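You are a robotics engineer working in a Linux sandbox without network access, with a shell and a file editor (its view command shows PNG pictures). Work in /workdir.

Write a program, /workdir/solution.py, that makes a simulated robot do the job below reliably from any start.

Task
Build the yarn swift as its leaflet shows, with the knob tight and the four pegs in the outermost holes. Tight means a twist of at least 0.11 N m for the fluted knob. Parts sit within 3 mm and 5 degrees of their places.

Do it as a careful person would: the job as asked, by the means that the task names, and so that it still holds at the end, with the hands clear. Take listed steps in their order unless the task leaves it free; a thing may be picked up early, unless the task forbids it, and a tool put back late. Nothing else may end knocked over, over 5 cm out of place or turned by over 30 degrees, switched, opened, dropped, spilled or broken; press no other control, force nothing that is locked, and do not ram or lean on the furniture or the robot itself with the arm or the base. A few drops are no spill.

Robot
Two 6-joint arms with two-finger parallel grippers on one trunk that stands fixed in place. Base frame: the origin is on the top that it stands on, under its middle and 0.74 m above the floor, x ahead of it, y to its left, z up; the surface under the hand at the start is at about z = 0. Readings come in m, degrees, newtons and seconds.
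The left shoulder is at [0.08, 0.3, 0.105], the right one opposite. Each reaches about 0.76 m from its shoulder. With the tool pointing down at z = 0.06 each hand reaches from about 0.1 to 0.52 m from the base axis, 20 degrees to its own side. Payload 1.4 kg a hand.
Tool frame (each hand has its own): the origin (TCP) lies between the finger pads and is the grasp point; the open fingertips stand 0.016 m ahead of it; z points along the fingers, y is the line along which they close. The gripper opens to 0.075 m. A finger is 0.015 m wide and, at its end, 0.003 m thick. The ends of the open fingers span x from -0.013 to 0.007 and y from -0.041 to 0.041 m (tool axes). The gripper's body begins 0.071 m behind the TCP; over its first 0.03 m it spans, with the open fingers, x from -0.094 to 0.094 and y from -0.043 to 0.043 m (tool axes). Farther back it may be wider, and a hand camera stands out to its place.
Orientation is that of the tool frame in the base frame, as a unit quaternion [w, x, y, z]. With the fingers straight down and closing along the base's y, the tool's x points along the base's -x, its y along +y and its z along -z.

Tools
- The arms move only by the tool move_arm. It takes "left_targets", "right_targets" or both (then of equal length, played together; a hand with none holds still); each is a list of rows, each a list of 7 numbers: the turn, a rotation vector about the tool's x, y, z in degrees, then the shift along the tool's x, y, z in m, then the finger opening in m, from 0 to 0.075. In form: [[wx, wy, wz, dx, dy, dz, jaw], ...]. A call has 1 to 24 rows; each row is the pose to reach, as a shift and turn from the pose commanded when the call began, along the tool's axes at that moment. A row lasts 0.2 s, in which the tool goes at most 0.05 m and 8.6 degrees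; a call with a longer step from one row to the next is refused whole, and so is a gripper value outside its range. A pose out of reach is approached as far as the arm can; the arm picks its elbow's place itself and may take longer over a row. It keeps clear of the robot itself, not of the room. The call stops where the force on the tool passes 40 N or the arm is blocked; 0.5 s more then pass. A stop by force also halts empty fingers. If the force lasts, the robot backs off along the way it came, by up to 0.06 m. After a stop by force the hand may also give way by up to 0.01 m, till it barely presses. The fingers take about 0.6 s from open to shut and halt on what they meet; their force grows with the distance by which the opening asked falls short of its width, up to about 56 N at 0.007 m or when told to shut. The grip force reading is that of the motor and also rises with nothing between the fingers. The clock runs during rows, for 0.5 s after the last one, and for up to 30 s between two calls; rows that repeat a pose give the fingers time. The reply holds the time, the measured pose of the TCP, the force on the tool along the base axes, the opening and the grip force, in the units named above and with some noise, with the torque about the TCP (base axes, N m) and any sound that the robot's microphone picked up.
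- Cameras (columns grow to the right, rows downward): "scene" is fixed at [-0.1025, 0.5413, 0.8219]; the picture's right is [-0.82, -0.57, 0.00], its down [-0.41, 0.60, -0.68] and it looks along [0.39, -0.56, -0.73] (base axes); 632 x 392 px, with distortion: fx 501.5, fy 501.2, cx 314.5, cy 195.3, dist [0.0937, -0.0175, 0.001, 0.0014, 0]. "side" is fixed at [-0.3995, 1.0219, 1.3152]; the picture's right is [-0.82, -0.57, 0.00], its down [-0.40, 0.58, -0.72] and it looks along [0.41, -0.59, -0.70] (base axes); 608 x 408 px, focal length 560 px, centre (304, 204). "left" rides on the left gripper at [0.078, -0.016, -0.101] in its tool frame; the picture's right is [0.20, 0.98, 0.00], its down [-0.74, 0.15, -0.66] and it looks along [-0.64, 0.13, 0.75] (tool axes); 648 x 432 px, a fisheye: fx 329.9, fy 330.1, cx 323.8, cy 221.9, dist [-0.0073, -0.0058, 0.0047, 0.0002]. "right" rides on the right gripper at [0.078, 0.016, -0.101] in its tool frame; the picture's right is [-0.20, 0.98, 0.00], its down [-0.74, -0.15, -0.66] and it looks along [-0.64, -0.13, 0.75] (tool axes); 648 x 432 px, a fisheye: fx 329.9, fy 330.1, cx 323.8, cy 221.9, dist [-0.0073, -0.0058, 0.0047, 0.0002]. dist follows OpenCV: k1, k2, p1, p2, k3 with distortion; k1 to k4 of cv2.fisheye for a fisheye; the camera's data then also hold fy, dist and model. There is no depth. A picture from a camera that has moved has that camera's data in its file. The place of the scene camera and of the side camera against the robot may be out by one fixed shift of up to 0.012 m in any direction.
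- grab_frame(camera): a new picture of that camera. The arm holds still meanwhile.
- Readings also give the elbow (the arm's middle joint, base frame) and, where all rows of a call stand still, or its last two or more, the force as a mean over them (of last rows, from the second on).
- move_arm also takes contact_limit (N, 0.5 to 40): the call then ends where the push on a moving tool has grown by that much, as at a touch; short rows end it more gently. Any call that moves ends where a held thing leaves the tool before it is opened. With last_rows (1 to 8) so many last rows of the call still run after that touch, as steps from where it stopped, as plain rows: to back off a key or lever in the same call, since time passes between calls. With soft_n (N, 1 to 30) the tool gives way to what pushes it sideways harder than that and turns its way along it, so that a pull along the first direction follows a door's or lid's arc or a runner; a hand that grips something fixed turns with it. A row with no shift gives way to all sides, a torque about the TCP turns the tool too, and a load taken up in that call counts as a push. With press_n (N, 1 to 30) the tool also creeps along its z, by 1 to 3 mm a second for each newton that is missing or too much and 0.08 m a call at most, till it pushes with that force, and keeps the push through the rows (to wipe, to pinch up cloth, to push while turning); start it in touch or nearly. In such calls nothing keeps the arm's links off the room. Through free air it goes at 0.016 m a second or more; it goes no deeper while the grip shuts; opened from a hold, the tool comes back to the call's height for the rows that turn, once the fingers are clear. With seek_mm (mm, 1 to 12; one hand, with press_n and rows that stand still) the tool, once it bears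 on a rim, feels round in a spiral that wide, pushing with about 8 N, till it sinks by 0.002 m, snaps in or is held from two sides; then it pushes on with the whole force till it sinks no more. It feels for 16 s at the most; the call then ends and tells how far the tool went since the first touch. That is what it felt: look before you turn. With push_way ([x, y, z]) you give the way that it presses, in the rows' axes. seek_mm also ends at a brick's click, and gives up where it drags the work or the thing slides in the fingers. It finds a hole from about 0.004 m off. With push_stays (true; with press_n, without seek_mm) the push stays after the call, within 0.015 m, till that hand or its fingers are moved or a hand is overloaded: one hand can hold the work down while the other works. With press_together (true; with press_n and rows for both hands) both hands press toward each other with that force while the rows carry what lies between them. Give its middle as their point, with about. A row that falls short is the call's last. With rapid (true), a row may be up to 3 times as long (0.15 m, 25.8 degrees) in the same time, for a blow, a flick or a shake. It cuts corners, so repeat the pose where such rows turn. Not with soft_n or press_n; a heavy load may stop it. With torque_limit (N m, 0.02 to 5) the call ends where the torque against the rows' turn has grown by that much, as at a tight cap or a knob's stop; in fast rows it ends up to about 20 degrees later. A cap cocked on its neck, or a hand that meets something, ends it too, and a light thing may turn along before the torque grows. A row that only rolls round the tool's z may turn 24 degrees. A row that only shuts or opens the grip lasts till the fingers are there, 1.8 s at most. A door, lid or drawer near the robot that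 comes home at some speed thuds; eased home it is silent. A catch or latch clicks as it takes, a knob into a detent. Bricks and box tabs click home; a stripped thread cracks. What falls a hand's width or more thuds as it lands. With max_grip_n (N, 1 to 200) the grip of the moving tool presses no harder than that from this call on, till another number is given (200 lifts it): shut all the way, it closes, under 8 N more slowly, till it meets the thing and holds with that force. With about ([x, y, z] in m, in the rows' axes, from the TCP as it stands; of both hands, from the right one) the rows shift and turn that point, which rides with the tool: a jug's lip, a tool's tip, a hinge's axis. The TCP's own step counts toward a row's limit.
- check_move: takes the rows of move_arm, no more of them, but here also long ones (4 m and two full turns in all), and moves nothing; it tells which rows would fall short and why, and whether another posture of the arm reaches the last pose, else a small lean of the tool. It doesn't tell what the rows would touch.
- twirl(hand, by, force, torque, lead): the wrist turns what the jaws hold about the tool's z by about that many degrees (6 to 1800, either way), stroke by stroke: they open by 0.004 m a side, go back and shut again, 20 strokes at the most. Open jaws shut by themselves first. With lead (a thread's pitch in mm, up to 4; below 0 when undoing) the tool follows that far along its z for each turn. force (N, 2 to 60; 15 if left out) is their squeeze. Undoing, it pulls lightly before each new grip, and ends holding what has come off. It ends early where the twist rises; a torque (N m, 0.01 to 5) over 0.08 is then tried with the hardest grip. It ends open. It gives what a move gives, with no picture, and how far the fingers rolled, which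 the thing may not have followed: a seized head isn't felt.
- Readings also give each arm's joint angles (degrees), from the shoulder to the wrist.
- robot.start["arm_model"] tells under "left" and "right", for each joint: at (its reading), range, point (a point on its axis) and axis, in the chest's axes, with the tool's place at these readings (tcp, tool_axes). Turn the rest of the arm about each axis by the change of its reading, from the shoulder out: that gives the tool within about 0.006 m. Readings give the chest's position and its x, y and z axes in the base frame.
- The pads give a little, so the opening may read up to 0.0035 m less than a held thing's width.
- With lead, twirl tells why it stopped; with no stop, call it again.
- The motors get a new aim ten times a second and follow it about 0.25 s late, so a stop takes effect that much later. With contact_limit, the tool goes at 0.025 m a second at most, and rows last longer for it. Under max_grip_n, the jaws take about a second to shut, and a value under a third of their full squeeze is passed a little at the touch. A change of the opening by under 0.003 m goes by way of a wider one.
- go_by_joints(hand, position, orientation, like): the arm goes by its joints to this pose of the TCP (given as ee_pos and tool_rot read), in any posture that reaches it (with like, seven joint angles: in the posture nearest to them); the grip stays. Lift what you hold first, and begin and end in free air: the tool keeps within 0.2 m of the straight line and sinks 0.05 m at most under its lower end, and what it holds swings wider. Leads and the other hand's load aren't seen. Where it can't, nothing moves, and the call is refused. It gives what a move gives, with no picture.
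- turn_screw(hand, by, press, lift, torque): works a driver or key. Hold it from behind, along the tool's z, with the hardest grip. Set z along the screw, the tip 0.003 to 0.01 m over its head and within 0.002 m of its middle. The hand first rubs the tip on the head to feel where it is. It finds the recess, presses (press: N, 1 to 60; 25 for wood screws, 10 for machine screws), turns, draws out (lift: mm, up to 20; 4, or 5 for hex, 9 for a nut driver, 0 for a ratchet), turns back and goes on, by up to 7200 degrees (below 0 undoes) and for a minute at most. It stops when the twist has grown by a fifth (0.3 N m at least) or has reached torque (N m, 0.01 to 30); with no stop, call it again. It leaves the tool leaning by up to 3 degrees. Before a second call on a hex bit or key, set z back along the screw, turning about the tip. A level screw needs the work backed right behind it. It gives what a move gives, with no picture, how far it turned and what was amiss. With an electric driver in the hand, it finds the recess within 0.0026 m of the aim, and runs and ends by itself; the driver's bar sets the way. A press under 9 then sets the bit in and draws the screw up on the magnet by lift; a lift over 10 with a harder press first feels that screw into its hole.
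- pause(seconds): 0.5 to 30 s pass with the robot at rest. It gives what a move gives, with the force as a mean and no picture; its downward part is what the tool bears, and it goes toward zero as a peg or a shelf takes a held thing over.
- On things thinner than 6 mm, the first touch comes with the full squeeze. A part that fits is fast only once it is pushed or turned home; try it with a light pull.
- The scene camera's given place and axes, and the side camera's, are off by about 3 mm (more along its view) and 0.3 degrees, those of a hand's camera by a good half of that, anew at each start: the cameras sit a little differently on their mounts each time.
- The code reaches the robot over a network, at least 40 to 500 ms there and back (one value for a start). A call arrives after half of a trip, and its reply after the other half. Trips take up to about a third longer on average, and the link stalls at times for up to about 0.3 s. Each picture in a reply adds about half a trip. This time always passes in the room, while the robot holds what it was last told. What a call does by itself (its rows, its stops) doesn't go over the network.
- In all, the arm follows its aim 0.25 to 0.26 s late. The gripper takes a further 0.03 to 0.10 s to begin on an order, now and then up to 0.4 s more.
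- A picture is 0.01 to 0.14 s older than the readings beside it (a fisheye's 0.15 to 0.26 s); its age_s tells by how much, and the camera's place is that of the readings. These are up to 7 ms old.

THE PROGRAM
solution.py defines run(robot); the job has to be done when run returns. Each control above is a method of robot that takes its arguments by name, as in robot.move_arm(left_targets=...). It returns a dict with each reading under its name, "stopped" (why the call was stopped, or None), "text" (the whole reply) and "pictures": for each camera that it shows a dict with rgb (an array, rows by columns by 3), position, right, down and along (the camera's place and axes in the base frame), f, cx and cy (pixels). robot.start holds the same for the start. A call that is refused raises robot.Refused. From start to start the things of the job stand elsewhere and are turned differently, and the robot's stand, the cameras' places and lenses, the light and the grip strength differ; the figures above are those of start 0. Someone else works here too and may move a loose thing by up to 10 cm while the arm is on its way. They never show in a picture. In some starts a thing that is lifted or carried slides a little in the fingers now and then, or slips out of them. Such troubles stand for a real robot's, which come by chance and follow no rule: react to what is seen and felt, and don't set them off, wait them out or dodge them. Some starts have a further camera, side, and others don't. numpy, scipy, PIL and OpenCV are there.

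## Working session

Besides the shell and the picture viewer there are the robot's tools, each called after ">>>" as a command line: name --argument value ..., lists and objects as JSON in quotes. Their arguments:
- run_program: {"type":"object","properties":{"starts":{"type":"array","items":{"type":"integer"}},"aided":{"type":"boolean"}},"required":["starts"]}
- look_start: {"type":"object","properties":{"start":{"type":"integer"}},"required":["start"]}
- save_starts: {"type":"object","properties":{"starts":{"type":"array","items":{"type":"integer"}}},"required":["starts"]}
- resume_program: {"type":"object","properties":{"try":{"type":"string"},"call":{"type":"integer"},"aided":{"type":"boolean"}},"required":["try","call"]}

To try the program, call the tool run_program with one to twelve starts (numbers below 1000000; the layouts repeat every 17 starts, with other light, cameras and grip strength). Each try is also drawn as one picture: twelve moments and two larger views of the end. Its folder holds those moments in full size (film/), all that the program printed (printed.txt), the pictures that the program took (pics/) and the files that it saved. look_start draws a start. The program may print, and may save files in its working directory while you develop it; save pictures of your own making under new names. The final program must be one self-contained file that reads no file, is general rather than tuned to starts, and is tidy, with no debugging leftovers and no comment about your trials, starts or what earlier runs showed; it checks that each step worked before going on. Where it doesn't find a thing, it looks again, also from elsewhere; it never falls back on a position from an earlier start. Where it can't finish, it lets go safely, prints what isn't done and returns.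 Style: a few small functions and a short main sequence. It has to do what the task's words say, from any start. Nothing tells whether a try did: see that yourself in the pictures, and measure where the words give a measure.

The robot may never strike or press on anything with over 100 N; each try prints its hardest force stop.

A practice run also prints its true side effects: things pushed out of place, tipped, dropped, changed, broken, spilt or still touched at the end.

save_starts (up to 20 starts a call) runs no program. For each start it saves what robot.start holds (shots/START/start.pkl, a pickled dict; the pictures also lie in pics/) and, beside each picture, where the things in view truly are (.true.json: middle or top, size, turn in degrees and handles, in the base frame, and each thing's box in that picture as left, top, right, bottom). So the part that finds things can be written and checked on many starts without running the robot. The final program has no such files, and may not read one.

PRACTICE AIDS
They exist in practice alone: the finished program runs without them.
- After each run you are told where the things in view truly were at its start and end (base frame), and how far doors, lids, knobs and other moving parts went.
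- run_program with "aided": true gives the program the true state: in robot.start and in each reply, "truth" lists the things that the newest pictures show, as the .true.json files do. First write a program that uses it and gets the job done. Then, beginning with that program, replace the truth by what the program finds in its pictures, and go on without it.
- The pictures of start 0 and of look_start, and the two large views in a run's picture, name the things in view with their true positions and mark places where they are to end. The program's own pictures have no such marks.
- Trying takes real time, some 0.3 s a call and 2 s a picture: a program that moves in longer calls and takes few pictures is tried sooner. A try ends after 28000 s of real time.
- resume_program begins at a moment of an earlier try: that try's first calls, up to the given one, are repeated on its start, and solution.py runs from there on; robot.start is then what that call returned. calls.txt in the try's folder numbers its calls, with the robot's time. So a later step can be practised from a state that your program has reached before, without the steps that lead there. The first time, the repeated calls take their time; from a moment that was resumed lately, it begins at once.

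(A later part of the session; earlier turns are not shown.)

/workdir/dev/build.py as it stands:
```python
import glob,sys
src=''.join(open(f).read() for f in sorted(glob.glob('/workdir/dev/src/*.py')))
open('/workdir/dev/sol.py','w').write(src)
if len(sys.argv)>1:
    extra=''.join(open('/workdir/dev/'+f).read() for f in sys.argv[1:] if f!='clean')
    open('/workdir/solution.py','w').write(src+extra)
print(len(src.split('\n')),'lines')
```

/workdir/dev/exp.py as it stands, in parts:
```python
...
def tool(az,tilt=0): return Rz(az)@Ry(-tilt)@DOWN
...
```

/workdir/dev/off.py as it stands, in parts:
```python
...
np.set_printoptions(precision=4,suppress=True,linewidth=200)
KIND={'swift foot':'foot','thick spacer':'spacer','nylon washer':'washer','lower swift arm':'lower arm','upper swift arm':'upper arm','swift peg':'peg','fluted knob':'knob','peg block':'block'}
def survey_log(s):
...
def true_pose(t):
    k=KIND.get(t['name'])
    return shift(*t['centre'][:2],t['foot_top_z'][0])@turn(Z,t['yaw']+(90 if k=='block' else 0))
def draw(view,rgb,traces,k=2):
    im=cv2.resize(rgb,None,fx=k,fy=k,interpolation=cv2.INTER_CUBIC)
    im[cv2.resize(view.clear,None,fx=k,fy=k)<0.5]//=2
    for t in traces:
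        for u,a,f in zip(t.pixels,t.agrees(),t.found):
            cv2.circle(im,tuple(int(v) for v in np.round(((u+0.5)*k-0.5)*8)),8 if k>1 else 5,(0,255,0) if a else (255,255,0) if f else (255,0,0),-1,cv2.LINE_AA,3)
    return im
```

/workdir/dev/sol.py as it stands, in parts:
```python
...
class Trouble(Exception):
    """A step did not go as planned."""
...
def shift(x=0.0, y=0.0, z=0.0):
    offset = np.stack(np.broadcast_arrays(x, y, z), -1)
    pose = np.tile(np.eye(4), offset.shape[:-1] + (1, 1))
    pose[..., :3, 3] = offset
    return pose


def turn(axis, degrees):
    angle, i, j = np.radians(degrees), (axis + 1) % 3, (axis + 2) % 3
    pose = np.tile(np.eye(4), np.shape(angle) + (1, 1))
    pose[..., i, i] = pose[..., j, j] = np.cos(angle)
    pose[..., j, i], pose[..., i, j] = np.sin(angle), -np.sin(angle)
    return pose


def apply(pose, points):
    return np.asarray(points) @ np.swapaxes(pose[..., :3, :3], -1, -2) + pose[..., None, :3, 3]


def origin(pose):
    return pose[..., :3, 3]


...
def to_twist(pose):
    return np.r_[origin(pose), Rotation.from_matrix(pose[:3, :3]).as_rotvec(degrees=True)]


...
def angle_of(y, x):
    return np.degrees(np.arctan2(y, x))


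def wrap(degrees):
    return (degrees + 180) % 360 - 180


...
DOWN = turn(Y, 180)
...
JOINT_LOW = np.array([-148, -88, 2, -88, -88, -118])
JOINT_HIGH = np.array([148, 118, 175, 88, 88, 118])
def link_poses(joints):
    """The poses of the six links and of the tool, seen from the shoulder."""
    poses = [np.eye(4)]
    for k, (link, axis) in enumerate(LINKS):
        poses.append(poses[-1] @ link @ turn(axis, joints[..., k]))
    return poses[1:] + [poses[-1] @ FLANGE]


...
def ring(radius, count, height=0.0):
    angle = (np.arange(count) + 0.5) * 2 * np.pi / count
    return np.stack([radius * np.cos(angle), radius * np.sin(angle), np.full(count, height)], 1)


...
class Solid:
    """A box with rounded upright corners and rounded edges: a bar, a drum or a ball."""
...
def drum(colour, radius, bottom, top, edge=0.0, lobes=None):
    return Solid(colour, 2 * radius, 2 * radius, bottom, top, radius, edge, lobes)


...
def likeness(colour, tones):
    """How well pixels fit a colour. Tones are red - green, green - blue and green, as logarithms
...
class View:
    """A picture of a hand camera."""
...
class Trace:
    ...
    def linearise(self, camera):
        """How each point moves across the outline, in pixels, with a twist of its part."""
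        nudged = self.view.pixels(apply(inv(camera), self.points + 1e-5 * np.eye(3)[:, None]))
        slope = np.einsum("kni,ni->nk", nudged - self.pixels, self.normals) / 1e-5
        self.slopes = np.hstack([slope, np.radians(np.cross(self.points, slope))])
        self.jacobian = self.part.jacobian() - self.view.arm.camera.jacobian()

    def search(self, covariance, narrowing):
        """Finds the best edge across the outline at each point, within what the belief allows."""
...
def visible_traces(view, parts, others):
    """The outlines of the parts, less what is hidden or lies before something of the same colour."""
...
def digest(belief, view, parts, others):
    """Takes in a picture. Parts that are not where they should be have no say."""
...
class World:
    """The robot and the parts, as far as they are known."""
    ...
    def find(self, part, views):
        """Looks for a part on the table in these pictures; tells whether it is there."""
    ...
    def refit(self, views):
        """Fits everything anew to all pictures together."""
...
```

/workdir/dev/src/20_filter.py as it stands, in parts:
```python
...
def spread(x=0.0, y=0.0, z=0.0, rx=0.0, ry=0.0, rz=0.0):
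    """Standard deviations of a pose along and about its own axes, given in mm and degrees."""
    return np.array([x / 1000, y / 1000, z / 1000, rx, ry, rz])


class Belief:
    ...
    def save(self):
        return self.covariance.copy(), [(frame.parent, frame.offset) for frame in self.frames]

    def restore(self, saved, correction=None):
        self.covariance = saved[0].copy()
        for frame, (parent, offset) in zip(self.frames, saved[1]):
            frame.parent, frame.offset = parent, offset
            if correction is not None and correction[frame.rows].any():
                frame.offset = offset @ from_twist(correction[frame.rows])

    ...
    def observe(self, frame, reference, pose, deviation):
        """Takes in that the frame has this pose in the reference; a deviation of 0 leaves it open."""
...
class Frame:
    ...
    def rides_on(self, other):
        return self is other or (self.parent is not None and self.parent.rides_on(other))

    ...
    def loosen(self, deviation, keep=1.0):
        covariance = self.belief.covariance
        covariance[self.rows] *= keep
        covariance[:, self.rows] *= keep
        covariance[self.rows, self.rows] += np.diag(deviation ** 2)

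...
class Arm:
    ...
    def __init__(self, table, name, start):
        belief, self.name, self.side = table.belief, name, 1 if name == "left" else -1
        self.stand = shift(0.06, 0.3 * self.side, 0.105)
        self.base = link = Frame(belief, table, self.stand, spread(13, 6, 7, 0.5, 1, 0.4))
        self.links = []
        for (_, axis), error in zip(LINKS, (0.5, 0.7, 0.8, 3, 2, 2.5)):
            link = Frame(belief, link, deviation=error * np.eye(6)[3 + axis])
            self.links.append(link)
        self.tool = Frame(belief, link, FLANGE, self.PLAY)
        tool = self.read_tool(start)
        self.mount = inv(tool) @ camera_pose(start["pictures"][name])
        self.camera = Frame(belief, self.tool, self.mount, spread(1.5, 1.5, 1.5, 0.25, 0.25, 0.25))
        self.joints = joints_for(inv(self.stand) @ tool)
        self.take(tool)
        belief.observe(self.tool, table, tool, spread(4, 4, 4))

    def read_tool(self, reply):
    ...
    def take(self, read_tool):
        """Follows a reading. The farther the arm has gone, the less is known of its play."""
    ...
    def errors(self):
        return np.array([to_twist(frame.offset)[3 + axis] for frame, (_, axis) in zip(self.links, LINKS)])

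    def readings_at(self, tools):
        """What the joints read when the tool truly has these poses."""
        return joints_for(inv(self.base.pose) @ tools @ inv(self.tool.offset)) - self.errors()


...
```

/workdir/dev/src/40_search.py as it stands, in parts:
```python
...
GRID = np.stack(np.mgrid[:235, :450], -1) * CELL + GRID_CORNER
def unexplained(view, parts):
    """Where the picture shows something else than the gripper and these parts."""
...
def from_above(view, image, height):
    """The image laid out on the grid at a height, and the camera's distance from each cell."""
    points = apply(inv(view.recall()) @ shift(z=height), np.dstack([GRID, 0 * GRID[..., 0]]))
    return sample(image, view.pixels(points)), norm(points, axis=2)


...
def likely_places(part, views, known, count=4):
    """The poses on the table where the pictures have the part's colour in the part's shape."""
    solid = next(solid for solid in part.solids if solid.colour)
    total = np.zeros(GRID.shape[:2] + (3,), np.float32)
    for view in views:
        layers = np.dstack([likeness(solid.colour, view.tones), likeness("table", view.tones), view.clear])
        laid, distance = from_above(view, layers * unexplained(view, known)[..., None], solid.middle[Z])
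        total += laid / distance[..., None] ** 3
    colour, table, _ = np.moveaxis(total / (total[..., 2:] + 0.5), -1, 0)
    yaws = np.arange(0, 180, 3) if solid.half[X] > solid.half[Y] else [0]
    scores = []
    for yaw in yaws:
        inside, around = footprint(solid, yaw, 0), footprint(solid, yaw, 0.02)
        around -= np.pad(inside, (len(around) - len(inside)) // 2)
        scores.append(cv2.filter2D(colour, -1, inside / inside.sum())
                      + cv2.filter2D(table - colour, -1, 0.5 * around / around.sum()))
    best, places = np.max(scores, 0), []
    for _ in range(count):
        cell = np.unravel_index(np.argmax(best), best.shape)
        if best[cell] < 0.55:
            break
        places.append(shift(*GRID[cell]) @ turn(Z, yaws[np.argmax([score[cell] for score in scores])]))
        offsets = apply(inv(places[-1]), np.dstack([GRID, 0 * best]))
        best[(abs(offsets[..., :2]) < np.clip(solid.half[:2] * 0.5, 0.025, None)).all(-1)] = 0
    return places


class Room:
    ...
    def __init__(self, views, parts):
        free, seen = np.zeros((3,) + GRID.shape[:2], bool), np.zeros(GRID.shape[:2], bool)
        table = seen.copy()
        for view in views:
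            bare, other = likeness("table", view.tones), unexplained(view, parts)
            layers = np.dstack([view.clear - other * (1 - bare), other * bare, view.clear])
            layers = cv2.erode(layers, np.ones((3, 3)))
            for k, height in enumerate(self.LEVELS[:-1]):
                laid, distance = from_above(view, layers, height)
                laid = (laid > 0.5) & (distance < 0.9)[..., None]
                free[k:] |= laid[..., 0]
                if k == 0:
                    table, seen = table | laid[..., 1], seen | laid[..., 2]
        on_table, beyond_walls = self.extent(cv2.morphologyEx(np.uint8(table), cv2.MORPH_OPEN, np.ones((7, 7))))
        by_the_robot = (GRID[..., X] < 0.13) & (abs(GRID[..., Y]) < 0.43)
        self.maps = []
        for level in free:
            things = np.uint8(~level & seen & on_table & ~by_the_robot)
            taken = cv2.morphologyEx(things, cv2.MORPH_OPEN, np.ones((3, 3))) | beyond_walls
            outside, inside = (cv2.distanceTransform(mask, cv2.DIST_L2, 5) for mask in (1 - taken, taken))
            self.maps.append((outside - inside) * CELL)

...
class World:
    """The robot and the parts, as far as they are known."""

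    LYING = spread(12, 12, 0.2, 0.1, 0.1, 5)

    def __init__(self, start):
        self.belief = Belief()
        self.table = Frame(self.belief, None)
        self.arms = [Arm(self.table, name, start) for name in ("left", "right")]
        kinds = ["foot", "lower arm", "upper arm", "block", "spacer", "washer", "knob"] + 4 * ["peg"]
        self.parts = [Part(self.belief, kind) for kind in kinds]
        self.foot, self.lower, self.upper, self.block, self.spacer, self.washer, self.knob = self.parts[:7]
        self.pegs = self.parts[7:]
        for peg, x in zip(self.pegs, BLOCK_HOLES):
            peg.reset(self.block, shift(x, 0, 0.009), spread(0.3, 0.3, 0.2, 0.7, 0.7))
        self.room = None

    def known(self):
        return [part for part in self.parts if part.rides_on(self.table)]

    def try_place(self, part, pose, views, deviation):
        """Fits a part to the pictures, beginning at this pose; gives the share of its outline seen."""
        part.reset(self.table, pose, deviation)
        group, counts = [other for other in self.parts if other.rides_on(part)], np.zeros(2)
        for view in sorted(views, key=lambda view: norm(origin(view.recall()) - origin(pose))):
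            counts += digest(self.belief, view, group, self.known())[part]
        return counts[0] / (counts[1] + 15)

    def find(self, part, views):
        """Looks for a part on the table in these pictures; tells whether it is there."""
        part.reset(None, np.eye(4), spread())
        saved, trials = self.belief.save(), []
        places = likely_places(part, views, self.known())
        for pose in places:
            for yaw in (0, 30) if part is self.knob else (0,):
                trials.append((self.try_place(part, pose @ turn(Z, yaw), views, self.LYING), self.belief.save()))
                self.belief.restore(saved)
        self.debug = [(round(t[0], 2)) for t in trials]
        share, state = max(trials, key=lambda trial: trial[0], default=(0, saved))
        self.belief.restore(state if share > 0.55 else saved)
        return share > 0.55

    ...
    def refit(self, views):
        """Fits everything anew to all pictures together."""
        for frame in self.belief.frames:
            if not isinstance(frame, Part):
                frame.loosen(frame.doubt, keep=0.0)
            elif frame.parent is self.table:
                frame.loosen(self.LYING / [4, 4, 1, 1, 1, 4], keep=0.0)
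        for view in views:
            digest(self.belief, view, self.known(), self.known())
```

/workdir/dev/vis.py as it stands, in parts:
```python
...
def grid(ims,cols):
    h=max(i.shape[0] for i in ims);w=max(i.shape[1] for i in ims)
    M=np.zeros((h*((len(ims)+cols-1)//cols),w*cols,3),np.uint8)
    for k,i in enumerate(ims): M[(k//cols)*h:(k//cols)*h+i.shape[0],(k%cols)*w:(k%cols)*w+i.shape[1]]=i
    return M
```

View /workdir/pics/m.png

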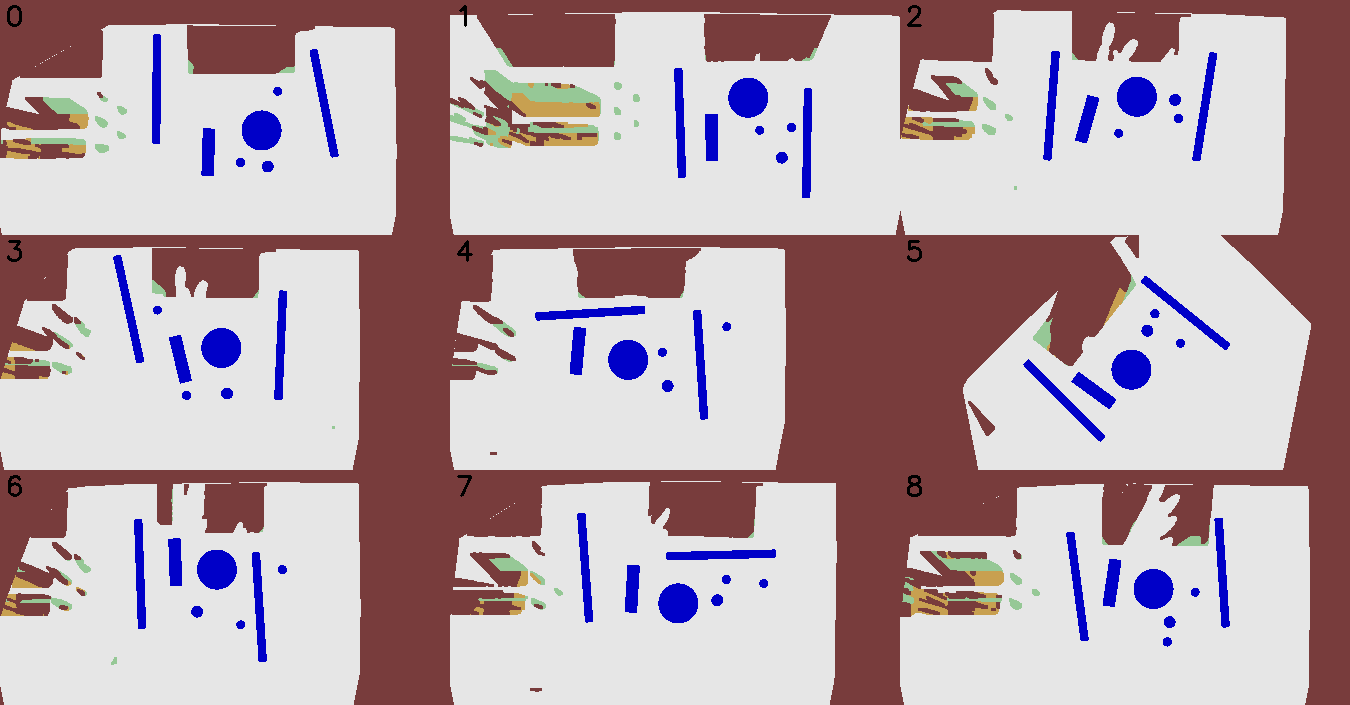

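View /workdir/pics/m2.png

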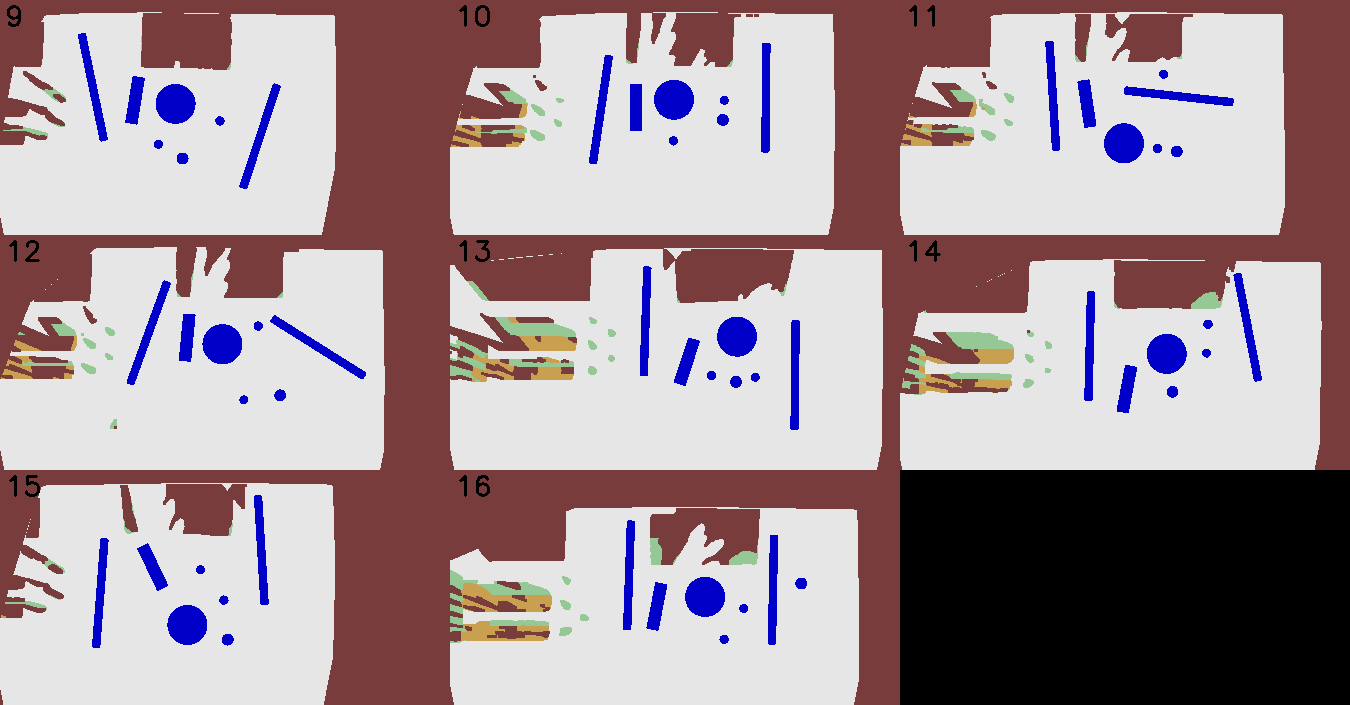

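```bash
cd /workdir/dev; python - <<'E'
f='src/40_search.py'; s=open(f).read()
a=s.index("        free, seen = np.zeros((3,)"); b=s.index("        on_table, beyond_walls")
s=s[:a]+'''        free, seen = np.zeros((3,) + GRID.shape[:2], bool), np.zeros(GRID.shape[:2], bool)
        for view in views:
            shown = unexplained(view, parts)
            layers = np.dstack([shown * likeness("table", view.tones), cv2.erode(shown, np.ones((5, 5)))])
            for k, height in enumerate(self.LEVELS[:-1]):
                laid, distance = from_above(view, layers, height)
                laid = (laid > 0.5) & (distance < 0.9)[..., None]
                free[k:] |= laid[..., 0]
                seen |= laid[..., 1] & (k == 0)
'''+s[b:]
s=s.replace("np.uint8(table), cv2.MORPH_OPEN","np.uint8(free[0]), cv2.MORPH_OPEN")
s=s.replace('''        saved, trials = self.belief.save(), []
        places = likely_places(part, views, self.known())
        for pose in places:
            for yaw in (0, 30) if part is self.knob else (0,):
                trials.append((self.try_place(part, pose @ turn(Z, yaw), views, self.LYING), self.belief.save()))
                self.belief.restore(saved)
''','''        saved, trials = self.belief.save(), []
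        for pose in likely_places(part, views, self.known()):
            trials.append((self.try_place(part, pose, views, self.LYING), self.belief.save()))
            self.belief.restore(saved)
            if trials[-1][0] > 0.85:
                break
''').replace("count=4","count=8").replace("LYING = spread(12, 12, 0.2, 0.1, 0.1, 5)","LYING = spread(12, 12, 0.2, 0.1, 0.1, 10)")
s=s.replace('''            if not isinstance(frame, Part):
                frame.loosen(frame.doubt, keep=0.0)
''','''            if not isinstance(frame, Part):
                frame.loosen(frame.doubt, keep=0.0)
''').replace('''        for view in views:
            digest(self.belief, view, self.known(), self.known())
''','''        for arm in self.arms:
            arm.anchor()
        for view in views:
            digest(self.belief, view, self.known(), self.known())
''').replace("self.LYING / [4, 4, 1, 1, 1, 4]","self.LYING")
open(f,'w').write(s)
f='src/20_filter.py'; s=open(f).read()
s=s.replace('''        self.take(tool)
        belief.observe(self.tool, table, tool, spread(4, 4, 4))
''','''        self.first_tool = tool
        self.anchor()

    def anchor(self):
        """The first reading of the fingertips is true to some millimetres."""
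        self.take(self.first_tool)
        self.base.belief.observe(self.tool, self.base.parent, self.first_tool, spread(4, 4, 4))
''')
open(f,'w').write(s)
E
cat > src/50_plan.py <<'E'


# ---------------------------------------------------------------- free space and paths

FINGER_BALLS = np.array([[0, 1, 9, 6], [-3, 3, -2, 9], [-8, 6, -17, 13], [-8, 10, -38, 16],
                         [-30, 10, -36, 16], [-10, 12, -60, 18], [-42, 12, -58, 18]]) / 1000
HAND_BALLS = np.array([[x, y, -74, 24] for x in (-10, -44, -74) for y in (-22, 22)]
                      + [[-44, 0, -112, 40], [-44, 0, -160, 45], [35, 0, -112, 22]]) / 1000
LINK_BALLS = {1: np.array([[0, 0, z, 42] for z in (80, 140, 200, 264)]) / 1000,
              2: np.array([[x, 0, 60, 45] for x in (60, 120, 180, 245)]) / 1000,
              3: np.array([[40, 0, -20, 45], [66, 0, -74, 45]]) / 1000}
FIXTURES = [(shift(), drum(None, 0.052, 0, 0.045)), (shift(), drum(None, 0.03, 0, 1))] + [
    (shift(0.06, y), solid) for y in (0.3, -0.3)
    for solid in (Solid(None, 0.075, 0.2, 0, 0.02, 0.005), drum(None, 0.055, 0, 0.15))]
AMPLE = 0.025
METRES_PER_DEGREE = 0.002


def balls_of(part):
    """Balls that fill a part, as rows of centre and radius."""
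    if part.kind == "peg":
        return np.array([[0, 0, z, 0.008] for z in np.linspace(0.008, 0.115, 7)])
    length, width, height = part.solids[0].half
    if length > width:
        return np.array([[x, y, height, height] for x in np.linspace(-0.21, 0.21, 22) for y in (-0.007, 0.007)])
    return np.array([[x, y, 0.01, 0.01] for x, y, _ in ring(width - 0.01, 6)])


def moved(poses, balls):
    centres = apply(poses, balls[:, :3])
    return np.concatenate([centres, np.broadcast_to(balls[:, 3:], centres.shape[:-1] + (1,))], -1)


def robot_balls(arm, tools, jaw):
    """The balls of the hand and those of the other links, for these poses of the tool."""
    fingers = FINGER_BALLS + [0, jaw / 2, 0, 0]
    hand = np.vstack([fingers, fingers * [1, -1, 1, 1], HAND_BALLS, [*origin(arm.mount), 0.028]])
    links = link_poses(arm.readings_at(tools) + arm.errors())
    return moved(tools, hand), np.concatenate([moved(arm.base.pose @ links[k], balls)
                                               for k, balls in LINK_BALLS.items()], -2)


def gaps(these, those):
    """The least distance between two sets of balls."""
    squares = ((these[..., :, None, :3] - those[..., None, :, :3]) ** 2).sum(-1)
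    return (np.sqrt(squares) - these[..., :, None, 3] - those[..., None, :, 3]).min((-1, -2))


class Space:
    """What one arm has to keep clear of: all that rises above the floor, but for the skipped parts."""

    def __init__(self, world, arm, skip=(), floor=-1.0):
        self.arm, self.room, self.floor = arm, world.room, floor
        solids = FIXTURES + [(part.pose, solid) for part in world.known() for solid in part.solids
                             if not any(part.rides_on(other) for other in skip)]
        self.solids = []
        for pose, solid in solids:
            middle, half = apply(pose, [solid.middle])[0], abs(pose[:3, :3]) @ solid.half
            if middle[Z] + half[Z] > floor:
                self.solids.append((inv(pose), solid, middle - half, middle + half))
        other = next(other for other in world.arms if other is not arm)
        self.other = np.vstack(robot_balls(other, other.tool.pose, 0.0))

    def clearance(self, balls):
        """The least distance of each set of balls from all obstacles, up to what is ample."""
        flat = balls.reshape(-1, 4)
        centres, radii = flat[:, :3], flat[:, 3]
        nearest = self.room.distance(centres) if self.room else np.ones(len(flat))
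        if self.floor < 0:
            nearest = np.minimum(nearest, centres[:, Z])
        reach, height = radii + AMPLE, centres[:, Z] - radii - AMPLE
        for seen, solid, low, high in self.solids:
            near = np.flatnonzero(height < high[Z])
            near = near[(abs(centres[near, :2] - (low + high)[:2] / 2) < (high - low)[:2] / 2 + reach[near, None]).all(1)]
            nearest[near] = np.minimum(nearest[near], solid.distance(apply(seen, centres[near])))
        low, high = self.other[:, :3].min(0) - 0.045, self.other[:, :3].max(0) + 0.045
        near = np.flatnonzero(((centres > low - reach[:, None]) & (centres < high + reach[:, None])).all(1))
        nearest[near] = np.minimum(nearest[near], gaps(flat[near, None] * [1, 1, 1, 0], self.other))
        return np.minimum((nearest - radii).reshape(balls.shape[:-1]).min(-1), AMPLE)

    def margin(self, tools, jaw, load=None):
        """How far these tool poses are from a joint's limit or from touching something.
        The load is given as balls in the tool's axes."""
        joints = self.arm.readings_at(tools)
        spare = np.nan_to_num(np.minimum(joints - JOINT_LOW, JOINT_HIGH - joints).min(-1), nan=-60)
        margin = (spare - 1) * METRES_PER_DEGREE
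        reached = spare > -5
        hand, links = robot_balls(self.arm, tools[reached], jaw)
        own = gaps(hand[:, -1:], links[:, :3])
        if load is not None:
            load = moved(tools[reached], load)
            hand, own = np.concatenate([hand, load], 1), np.minimum(own, gaps(load, links[:, :4]))
        free = np.minimum(self.clearance(np.concatenate([hand, links[:, 2:]], 1)), own)
        margin[reached] = np.minimum(margin[reached], free)
        return margin


def posture_of(arm, tool):
    """Bearing, distance and height of the tool from the shoulder, and its heading, tilt and lean."""
    x, y, _ = origin(tool) - origin(arm.stand)
    heading, pitch, lean = Rotation.from_matrix((tool @ DOWN)[:3, :3]).as_euler("ZYX", degrees=True)
    bearing = angle_of(y, x)
    return np.array([bearing, np.hypot(x, y), origin(tool)[Z], wrap(heading - bearing), -pitch, lean])


def tool_at(arm, postures):
    bearing, distance, height, heading, tilt, lean = np.moveaxis(np.asarray(postures, float), -1, 0)
    return (shift(*origin(arm.stand)[:2]) @ turn(Z, bearing) @ shift(distance, 0, height)
            @ turn(Z, heading) @ turn(Y, -tilt) @ turn(X, lean) @ DOWN)


POSTURE_METRES = np.array([0.006, 1, 1, 0.003, 0.003, 0.003])


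def between(corners, count):
    """Postures along the straight pieces from corner to corner."""
    share = np.arange(1, count + 1)[:, None] / count
    pieces = corners[..., :-1, None, :] * (1 - share) + corners[..., 1:, None, :] * share
    return pieces.reshape(corners.shape[:-2] + (-1, 6))


def plan_path(space, start, goal, jaw, load=None):
    """The corners of a free path: straight, or else by two points that a random search improves."""
    arm, random = space.arm, np.random.default_rng(0)
    ends = np.array([posture_of(arm, start), posture_of(arm, goal)])
    at_ends = space.margin(np.array([start, goal]), jaw, load)

    def spare(corners, wanted):
        """The margin along a path, less what is wanted; near a cramped end less is wanted."""
        path = between(corners, 40)
        from_ends = norm((path[:, None] - ends) * POSTURE_METRES, axis=2)
        needed = np.minimum((at_ends - 0.002 + 0.1 * from_ends).min(1), wanted)
        return (space.margin(tool_at(arm, path), jaw, load) - needed).min()

    if spare(ends, 0.02) >= 0:
        return ends[1:]
    for attempt in range(4):
        mean = between(ends, 3)[:2] * [1, 0.8, 1, 1, 1, 1] + [0, 0, 0.03, 0, 0, 0]
        scatter = np.tile([20, 0.08, 0.05, 30, 8, 3], (2, 1)) * (1 + attempt / 2)
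        elite = mean[None]
        for generation in range(14):
            vias = np.vstack([elite, random.normal(mean, scatter, (100 if generation else 300, 2, 6))])
            vias[..., 1:3] = np.clip(vias[..., 1:3], (0.1, 0.03), (0.56, 0.3))
            vias[..., 4:] = np.clip(vias[..., 4:], (-10, -15), (35, 15))
            corners = np.insert(vias, [0, 2], ends, axis=1)
            lengths = norm(np.diff(corners, axis=1) * POSTURE_METRES, axis=2)
            lack = 1 - np.minimum(space.margin(tool_at(arm, between(corners, 10)), jaw, load) / AMPLE, 1)
            cost = (lengths.sum(1) + (lengths.repeat(10, 1) * lack ** 2).sum(1) + 2 * lack[:, :-1].max(1) ** 2)
            order = np.argsort(cost)[:12]
            elite = vias[order]
            mean, scatter = elite.mean(0), 0.4 * scatter + 0.7 * elite.std(0)
            wanted = 0.02 if generation < 6 else 0.012 if generation < 13 else 0.008 - 0.001 * attempt
            if generation > 1 and spare(corners[order[0]], wanted) >= 0:
                return corners[order[0], 1:]
    raise Trouble(f"the {arm.name} arm finds no free path")


# ---------------------------------------------------------------- grips and routes

class Handling:
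    """How a kind of part is held: the grips on it, and the turns that leave it the same."""

    def __init__(self, width, height, opening, lift, offsets=(0.0,), tilts=(10, 20, 0, 30), step=15):
        self.width, self.opening, self.lift = width, opening, lift
        self.grips = np.array([shift(x, 0, height) @ turn(Y, -tilt) @ DOWN for x in offsets for tilt in tilts])
        self.dislike = 0.001 * np.add.outer(2 * np.arange(len(offsets)), np.arange(len(tilts))).ravel()
        self.turns = turn(Z, np.arange(0, 360, step))


BAR = Handling(0.0337, 0.018, 0.06, 0.05, (0.032, -0.034, -0.048), (10, 0, 20, -10, 30, -20), 180)
HANDLING = {"lower arm": BAR, "upper arm": BAR,
            "spacer": Handling(0.0476, 0.018, 0.074, 0.05),
            "washer": Handling(0.0372, 0.0175, 0.064, 0.05),
            "knob": Handling(0.034, 0.02, 0.062, 0.05),
            "peg": Handling(0.0208, 0.115, 0.042, 0.035, tilts=(20, 15, 25, 10, 30))}
FEASIBLE = 0.003


class Seat:
    """A place for a part: its pose in a parent, and how high it hovers on the way in and out."""

    def __init__(self, parent, offset, rise):
        self.parent, self.offset, self.rise = parent, offset, rise

    @property
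    def pose(self):
        return self.parent.pose @ self.offset


def rate(world, part, seats, arms=None, grips=None):
    """Margins for taking a part from seats or putting it there, by arm, seat, grip and turn."""
    handling = HANDLING[part.kind]
    grips = handling.grips if grips is None else grips
    poses = np.array([seat.pose for seat in seats])
    tools = poses[:, None, None] @ handling.turns @ grips[:, None]
    raised = shift(z=np.array([seat.rise for seat in seats]))[:, None, None] @ tools
    skip = [part] + [other for other in [world.foot] if False]
    ratings = []
    for arm in arms or world.arms:
        space = Space(world, arm, skip, floor=origin(poses)[:, Z].min() + 0.003)
        space.solids = [entry for entry in space.solids
                        if entry[1] is not world.foot.solids[1] or seats[0].parent is not world.foot]
        margin = np.minimum(space.margin(tools, handling.opening), space.margin(raised, handling.opening))
        roll = np.nan_to_num(arm.readings_at(tools)[..., 5])
        ratings.append(np.minimum(margin, 0.02) - 0.001 * (roll / 90) ** 2)
    return np.array(ratings)
E
python build.py; export OMP_NUM_THREADS=1 OPENBLAS_NUM_THREADS=1; (python t_det.py "range(17,26)" /workdir/pics/m.png > /tmp/o1 2>&1 &  python t_det.py "range(26,34)" /workdir/pics/m2.png >/tmp/o2 2>&1; wait); cat /tmp/o1 /tmp/o2 | cut -c1-230
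```

```text
935 lines
17 foot [0.88] lower [0.9] upper [0.93] block [0.95] space [0.72, 0.43, 0.25, 0.32, 0.4, 0.23, 0.22, 0.28] washe [0.92] knob [0.87] (66, 9) 
    [[3, -1], [1, -1], [4, -1], [2, -1], [3, -2], [2, -1], [2, -1]] [13.9 16.9  0.9]
18 foot [0.89] lower [0.93] upper [0.92] block [0.96] space [0.83, 0.49, 0.2, 0.27, 0.22, 0.49, 0.31, 0.27] washe [0.86] knob [0.92] (82, 7) 
    [[1, -2], [-11, -2], [1, -1], [0, -2], [1, -1], [1, 0], [0, -1]] [14.1 13.5  1. ]
19 foot [0.91] lower [0.88] upper [0.94] block [0.96] space [0.94] washe [0.89] knob [0.94] (86, 8) 
    [[0, -1], [0, -2], [38, -7], [0, -2], [-1, -1], [-1, -1], [0, 0]] [11.7 16.9  0.9]
20 foot [0.92] lower [0.85] upper [0.86] block [0.96] space [0.94] washe [0.89] knob [0.91] (16, 1) 
    [[-5, -1], [-4, -1], [74, -5], [-5, 0], [-5, 1], [-5, 0], [-4, 0]] [13.4 16.7  0.6]
21 foot [0.95] lower [0.82, 0.57, 0.47, 0.83, 0.51, 0.51, 0.05, 0.44] upper [0.85] block [0.96] space [0.96] washe [0.93] knob [0.91] (101, 4) 
    [[2, 0], [2, -1], [0, -1], [2, -1], [1, -1], [1, -1], [1, -2]] [16.8 15.2  0.8]
22 foot [0.89] lower [0.89] upper [0.9] block [0.93] space [0.94] washe [0.87] knob [0.83, 0.42] (5, 0) 
    [[2, 1], [-1, 1], [-46, -63], [1, 1], [4, 1], [4, 2], [5, 1]] [11.8 16.7  0.8]
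23 foot [0.97] lower [0.9] upper [0.89] block [0.9] space [0.88] washe [0.75, 0.28, 0.22, 0.17, 0.09, 0.29, 0.28, 0.18] knob [0.94] (44, 5) 
    [[-4, 0], [-3, 0], [59, 3], [-3, 0], [-4, 2], [-6, -1], [-5, 0]] [15.1 17.5  0.9]
24 foot [0.95] lower [0.92] upper [0.94] block [0.95] space [0.92] washe [0.9] knob [0.92] (79, 2) 
    [[-1, -1], [-2, -1], [-1, -1], [-2, -1], [-1, -2], [-2, -1], [-2, -1]] [13.1 16.8  0.8]
25 foot [0.93] lower [0.89] upper [0.92] block [0.94] space [0.85] washe [0.79, 0.23, 0.27, 0.27, 0.33, 0.32, 0.18, 0.22] knob [0.94] (78, 9) 
    [[-2, 2], [-2, 1], [-3, 2], [-2, 1], [-2, 2], [-2, 2], [-2, 2]] [16.8 14.8  0.6]
26 foot [0.89] lower [0.89] upper [0.87] block [0.96] space [0.88] washe [0.94] knob [0.89] (9, 80) 
    [[-1, 7], [0, 5], [0, 8], [-1, 7], [1, 8], [0, 7], [0, 8]] [12.5 16.8  0.8]
27 foot [0.94] lower [0.92] upper [0.87] block [0.93] space [0.92] washe [0.84, 0.23, 0.24, 0.24, 0.13, 0.23, 0.21, 0.26] knob [0.93] (24, 77) 
    [[-6, 6], [-6, 5], [-6, 5], [-6, 6], [-6, 6], [-5, 7], [-6, 5]] [15.9 17.1  0.8]
28 foot [0.96] lower [0.91] upper [0.93] block [0.95] space [0.8, 0.44, 0.19, 0.44, 0.14, 0.24, 0.19, 0.24] washe [0.95] knob [0.69, 0.66, 0.56, 0.89] (71, 10) 
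    [[0, 0], [-1, -1], [1, -1], [-1, -1], [0, -1], [0, -1], [0, -1]] [15.6 18.   0.7]
29 foot [0.92] lower [0.83, 0.88] upper [0.81, 0.6, 0.57, 0.45, 0.18, 0.55, 0.23, 0.21] block [0.93] space [0.83, 0.45, 0.46, 0.32, 0.11, 0.22, 0.12, 0.35] washe [0.85, 0.29, 0.29, 0.25, 0.25, 0.25, 0.22, 0.26] knob [0.94] (7, 78)
    [[2, -2], [1, 0], [2, -2], [2, -1], [2, -2], [2, -1], [2, -1]] [25.3 13.3  0.5]
30 foot [0.86] lower [0.86] upper [0.91] block [0.96] space [0.77, 0.44, 0.47, 0.3, 0.24, 0.22, 0.13, 0.26] washe [0.92] knob [0.92] (63, 3) 
    [[-2, -1], [-2, -1], [-3, 0], [-2, -1], [-3, 0], [-3, 0], [-3, 0]] [13.  17.   0.9]
31 foot [0.89] lower [0.87] upper [0.32, 0.94] block [0.23, 0.25, 0.96] space [0.75, 0.4, 0.09, 0.21, 0.22, 0.23, 0.08, 0.07] washe [0.83, 0.23, 0.26, 0.21, 0.25, 0.26, 0.16, 0.13] knob [0.92] (74, 5) 
    [[-1, -5], [-1, -5], [-1, -5], [-1, -5], [-1, -4], [-2, -5], [-2, -5]] [19.1 15.6  1. ]
32 foot [0.94] lower [0.94] upper [0.95] block [0.96] space [0.9] washe [0.95] knob [0.93] (67, 3) 
    [[-5, 9], [-7, 11], [-3, 12], [-6, 12], [-4, 9], [-3, 11], [-4, 12]] [13.4 15.6  0.8]
33 foot [0.86] lower [0.89] upper [0.82, 0.66, 0.56, 0.32, 0.15, 0.24, 0.56, 0.18] block [0.94] space [0.49, 0.86] washe [0.84, 0.23, 0.23, 0.19, 0.27, 0.35, 0.2, 0.24] knob [0.93] (10, 78) 
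    [[-2, 1], [-1, 0], [-4, 2], [-2, 1], [-4, 1], [-3, 3], [-3, 2]] [23.4 15.5  0.8]
```

View /workdir/pics/m.png

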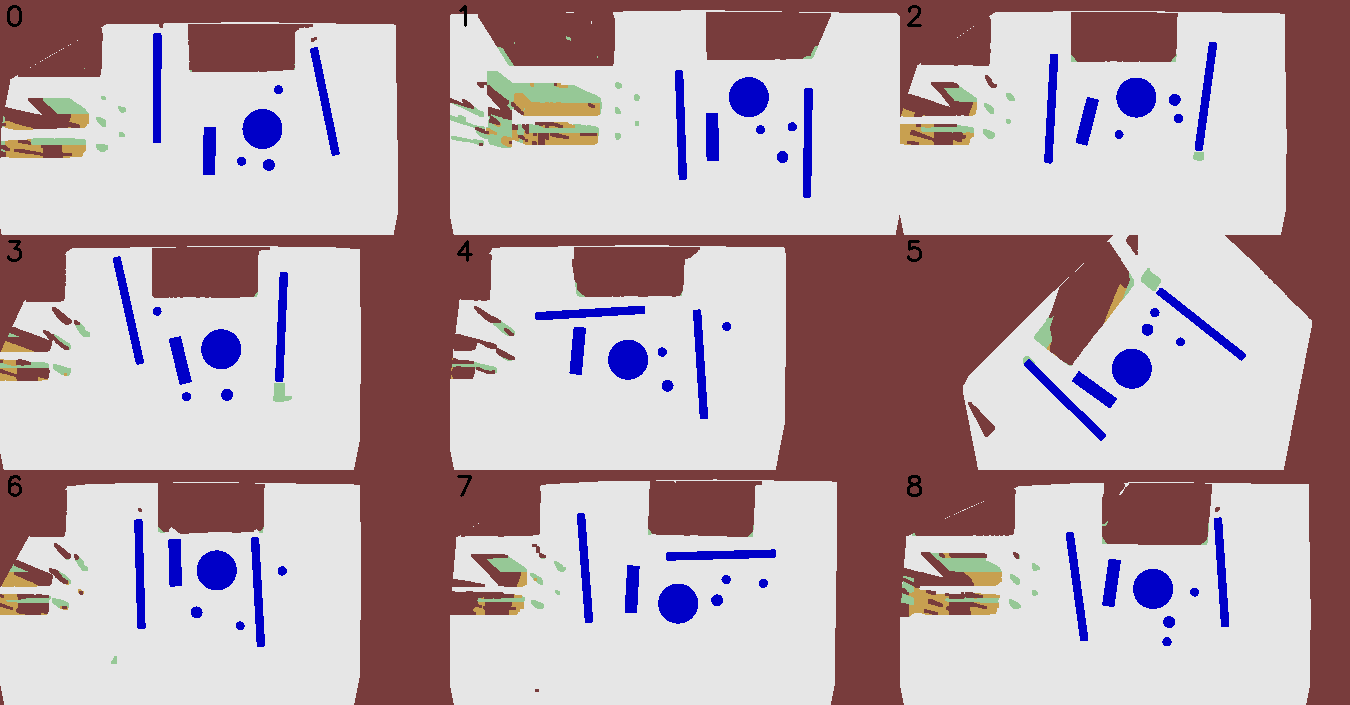

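```bash
cd /workdir/dev; cat > /tmp/a.py <<'E'
import sys; sys.path.insert(0,'/workdir/dev')
from off import *
import sol
s=int(sys.argv[1])
start,pics,T=survey_log(s); W=World(start); arms={a.name:a for a in W.arms}; tone={}; V=[]
for i,(n,p) in enumerate(pics):
    if i==6: continue
    v=View(arms[n],p,0,tone.get(n)); tone[n]=v.table; v.rgb=p['rgb']; V.append(v)
for p in W.parts[:7]: W.find(p,V)
tb=[true_pose(t) for t in T if 'swift arm' in t['name']]
def rep(tag):
    o=[]
    for b in (W.lower,W.upper):
        t=min(tb,key=lambda t:norm(origin(t)-origin(b.pose))); e=to_twist(inv(t)@b.pose)
        o.append(((e[:3]*1000).round(1),(np.sqrt(np.diag(W.belief.covariance)[b.rows])*[1e3,1e3,1e3,1,1,1]).round(1)))
    print(tag,o)
rep('found')
d0=sol.digest; ims=[]
def dg(B,v,p,o):
    c=d0(B,v,p,o); rep(v.arm.name+str([c[b].tolist() for b in (W.lower,W.upper)]))
    tr=visible_traces(v,p,o)
    for t in tr: t.linearise(v.arm.camera.pose); t.search(B.covariance,0.01)
    ims.append(draw(v,v.rgb,tr,1)); return c
sol.digest=dg
W.refit(V)
save('/workdir/pics/m.png',grid(ims[:6],2))
E
python /tmp/a.py 20
```

```text
found [(array([-0.6,  1.1, -0.1]), array([2.9, 2.9, 0.2, 0.1, 0.1, 0.3])), (array([-0.1, -0.1, -0. ]), array([2.8, 2.3, 0.2, 0.1, 0.1, 0.3]))]
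left[[175, 190], [0, 0]] [(array([-0.7,  0.9, -0.1]), array([4.1, 6.7, 0.2, 0.1, 0.1, 1.3])), (array([-0.1, -0.1, -0. ]), array([12. , 12. ,  0.2,  0.1,  0.1, 10. ]))]
left[[213, 225], [0, 0]] [(array([-0.2,  3.1, -0.1]), array([3.7, 5. , 0.2, 0.1, 0.1, 0.9])), (array([-0.1, -0.1, -0. ]), array([12. , 12. ,  0.2,  0.1,  0.1, 10. ]))]
left[[190, 205], [93, 116]] [(array([ 1.6,  5.6, -0.1]), array([3.3, 4.1, 0.2, 0.1, 0.1, 0.6])), (array([36.6, -5.6,  0.1]), array([6.2, 4.3, 0.2, 0.1, 0.1, 0.7]))]
left[[129, 168], [119, 173]] [(array([ 1.6,  8. , -0.1]), array([3. , 3.5, 0.2, 0.1, 0.1, 0.5])), (array([37.8, -7.3,  0.1]), array([4.8, 3.2, 0.2, 0.1, 0.1, 0.6]))]
left[[152, 174], [92, 127]] [(array([ 4.1,  6.1, -0. ]), array([2.9, 3.3, 0.2, 0.1, 0.1, 0.5])), (array([35.8, -6.2,  0.1]), array([4.3, 2.9, 0.2, 0.1, 0.1, 0.6]))]
left[[0, 0], [81, 120]] [(array([ 3.8,  6.8, -0. ]), array([2.8, 3.2, 0.2, 0.1, 0.1, 0.5])), (array([37.7, -6.6,  0.1]), array([4.2, 2.8, 0.2, 0.1, 0.1, 0.5]))]
right[[0, 0], [141, 218]] [(array([ 4. ,  6.9, -0. ]), array([2.7, 3. , 0.2, 0.1, 0.1, 0.4])), (array([37.9, -6.8,  0.1]), array([3.4, 2.7, 0.2, 0.1, 0.1, 0.5]))]
right[[11, 15], [117, 150]] [(array([ 2.6,  4. , -0. ]), array([2.7, 2.8, 0.2, 0.1, 0.1, 0.4])), (array([34.1, -4.3, -0.1]), array([2.7, 2.2, 0.2, 0.1, 0.1, 0.4]))]
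right[[32, 36], [127, 157]] [(array([3.2, 4.2, 0. ]), array([2.6, 2.6, 0.2, 0.1, 0.1, 0.4])), (array([34.1, -4.9, -0.1]), array([2.7, 2.1, 0.2, 0.1, 0.1, 0.4]))]
right[[29, 33], [171, 212]] [(array([3.4, 3.9, 0. ]), array([2.5, 2.5, 0.2, 0.1, 0.1, 0.3])), (array([34.6, -4.8, -0.1]), array([2.5, 2. , 0.2, 0.1, 0.1, 0.3]))]
right[[0, 0], [43, 47]] [(array([3.4, 3.4, 0. ]), array([2.5, 2.5, 0.2, 0.1, 0.1, 0.3])), (array([34.6, -4.4, -0.1]), array([2.5, 2. , 0.2, 0.1, 0.1, 0.3]))]
```

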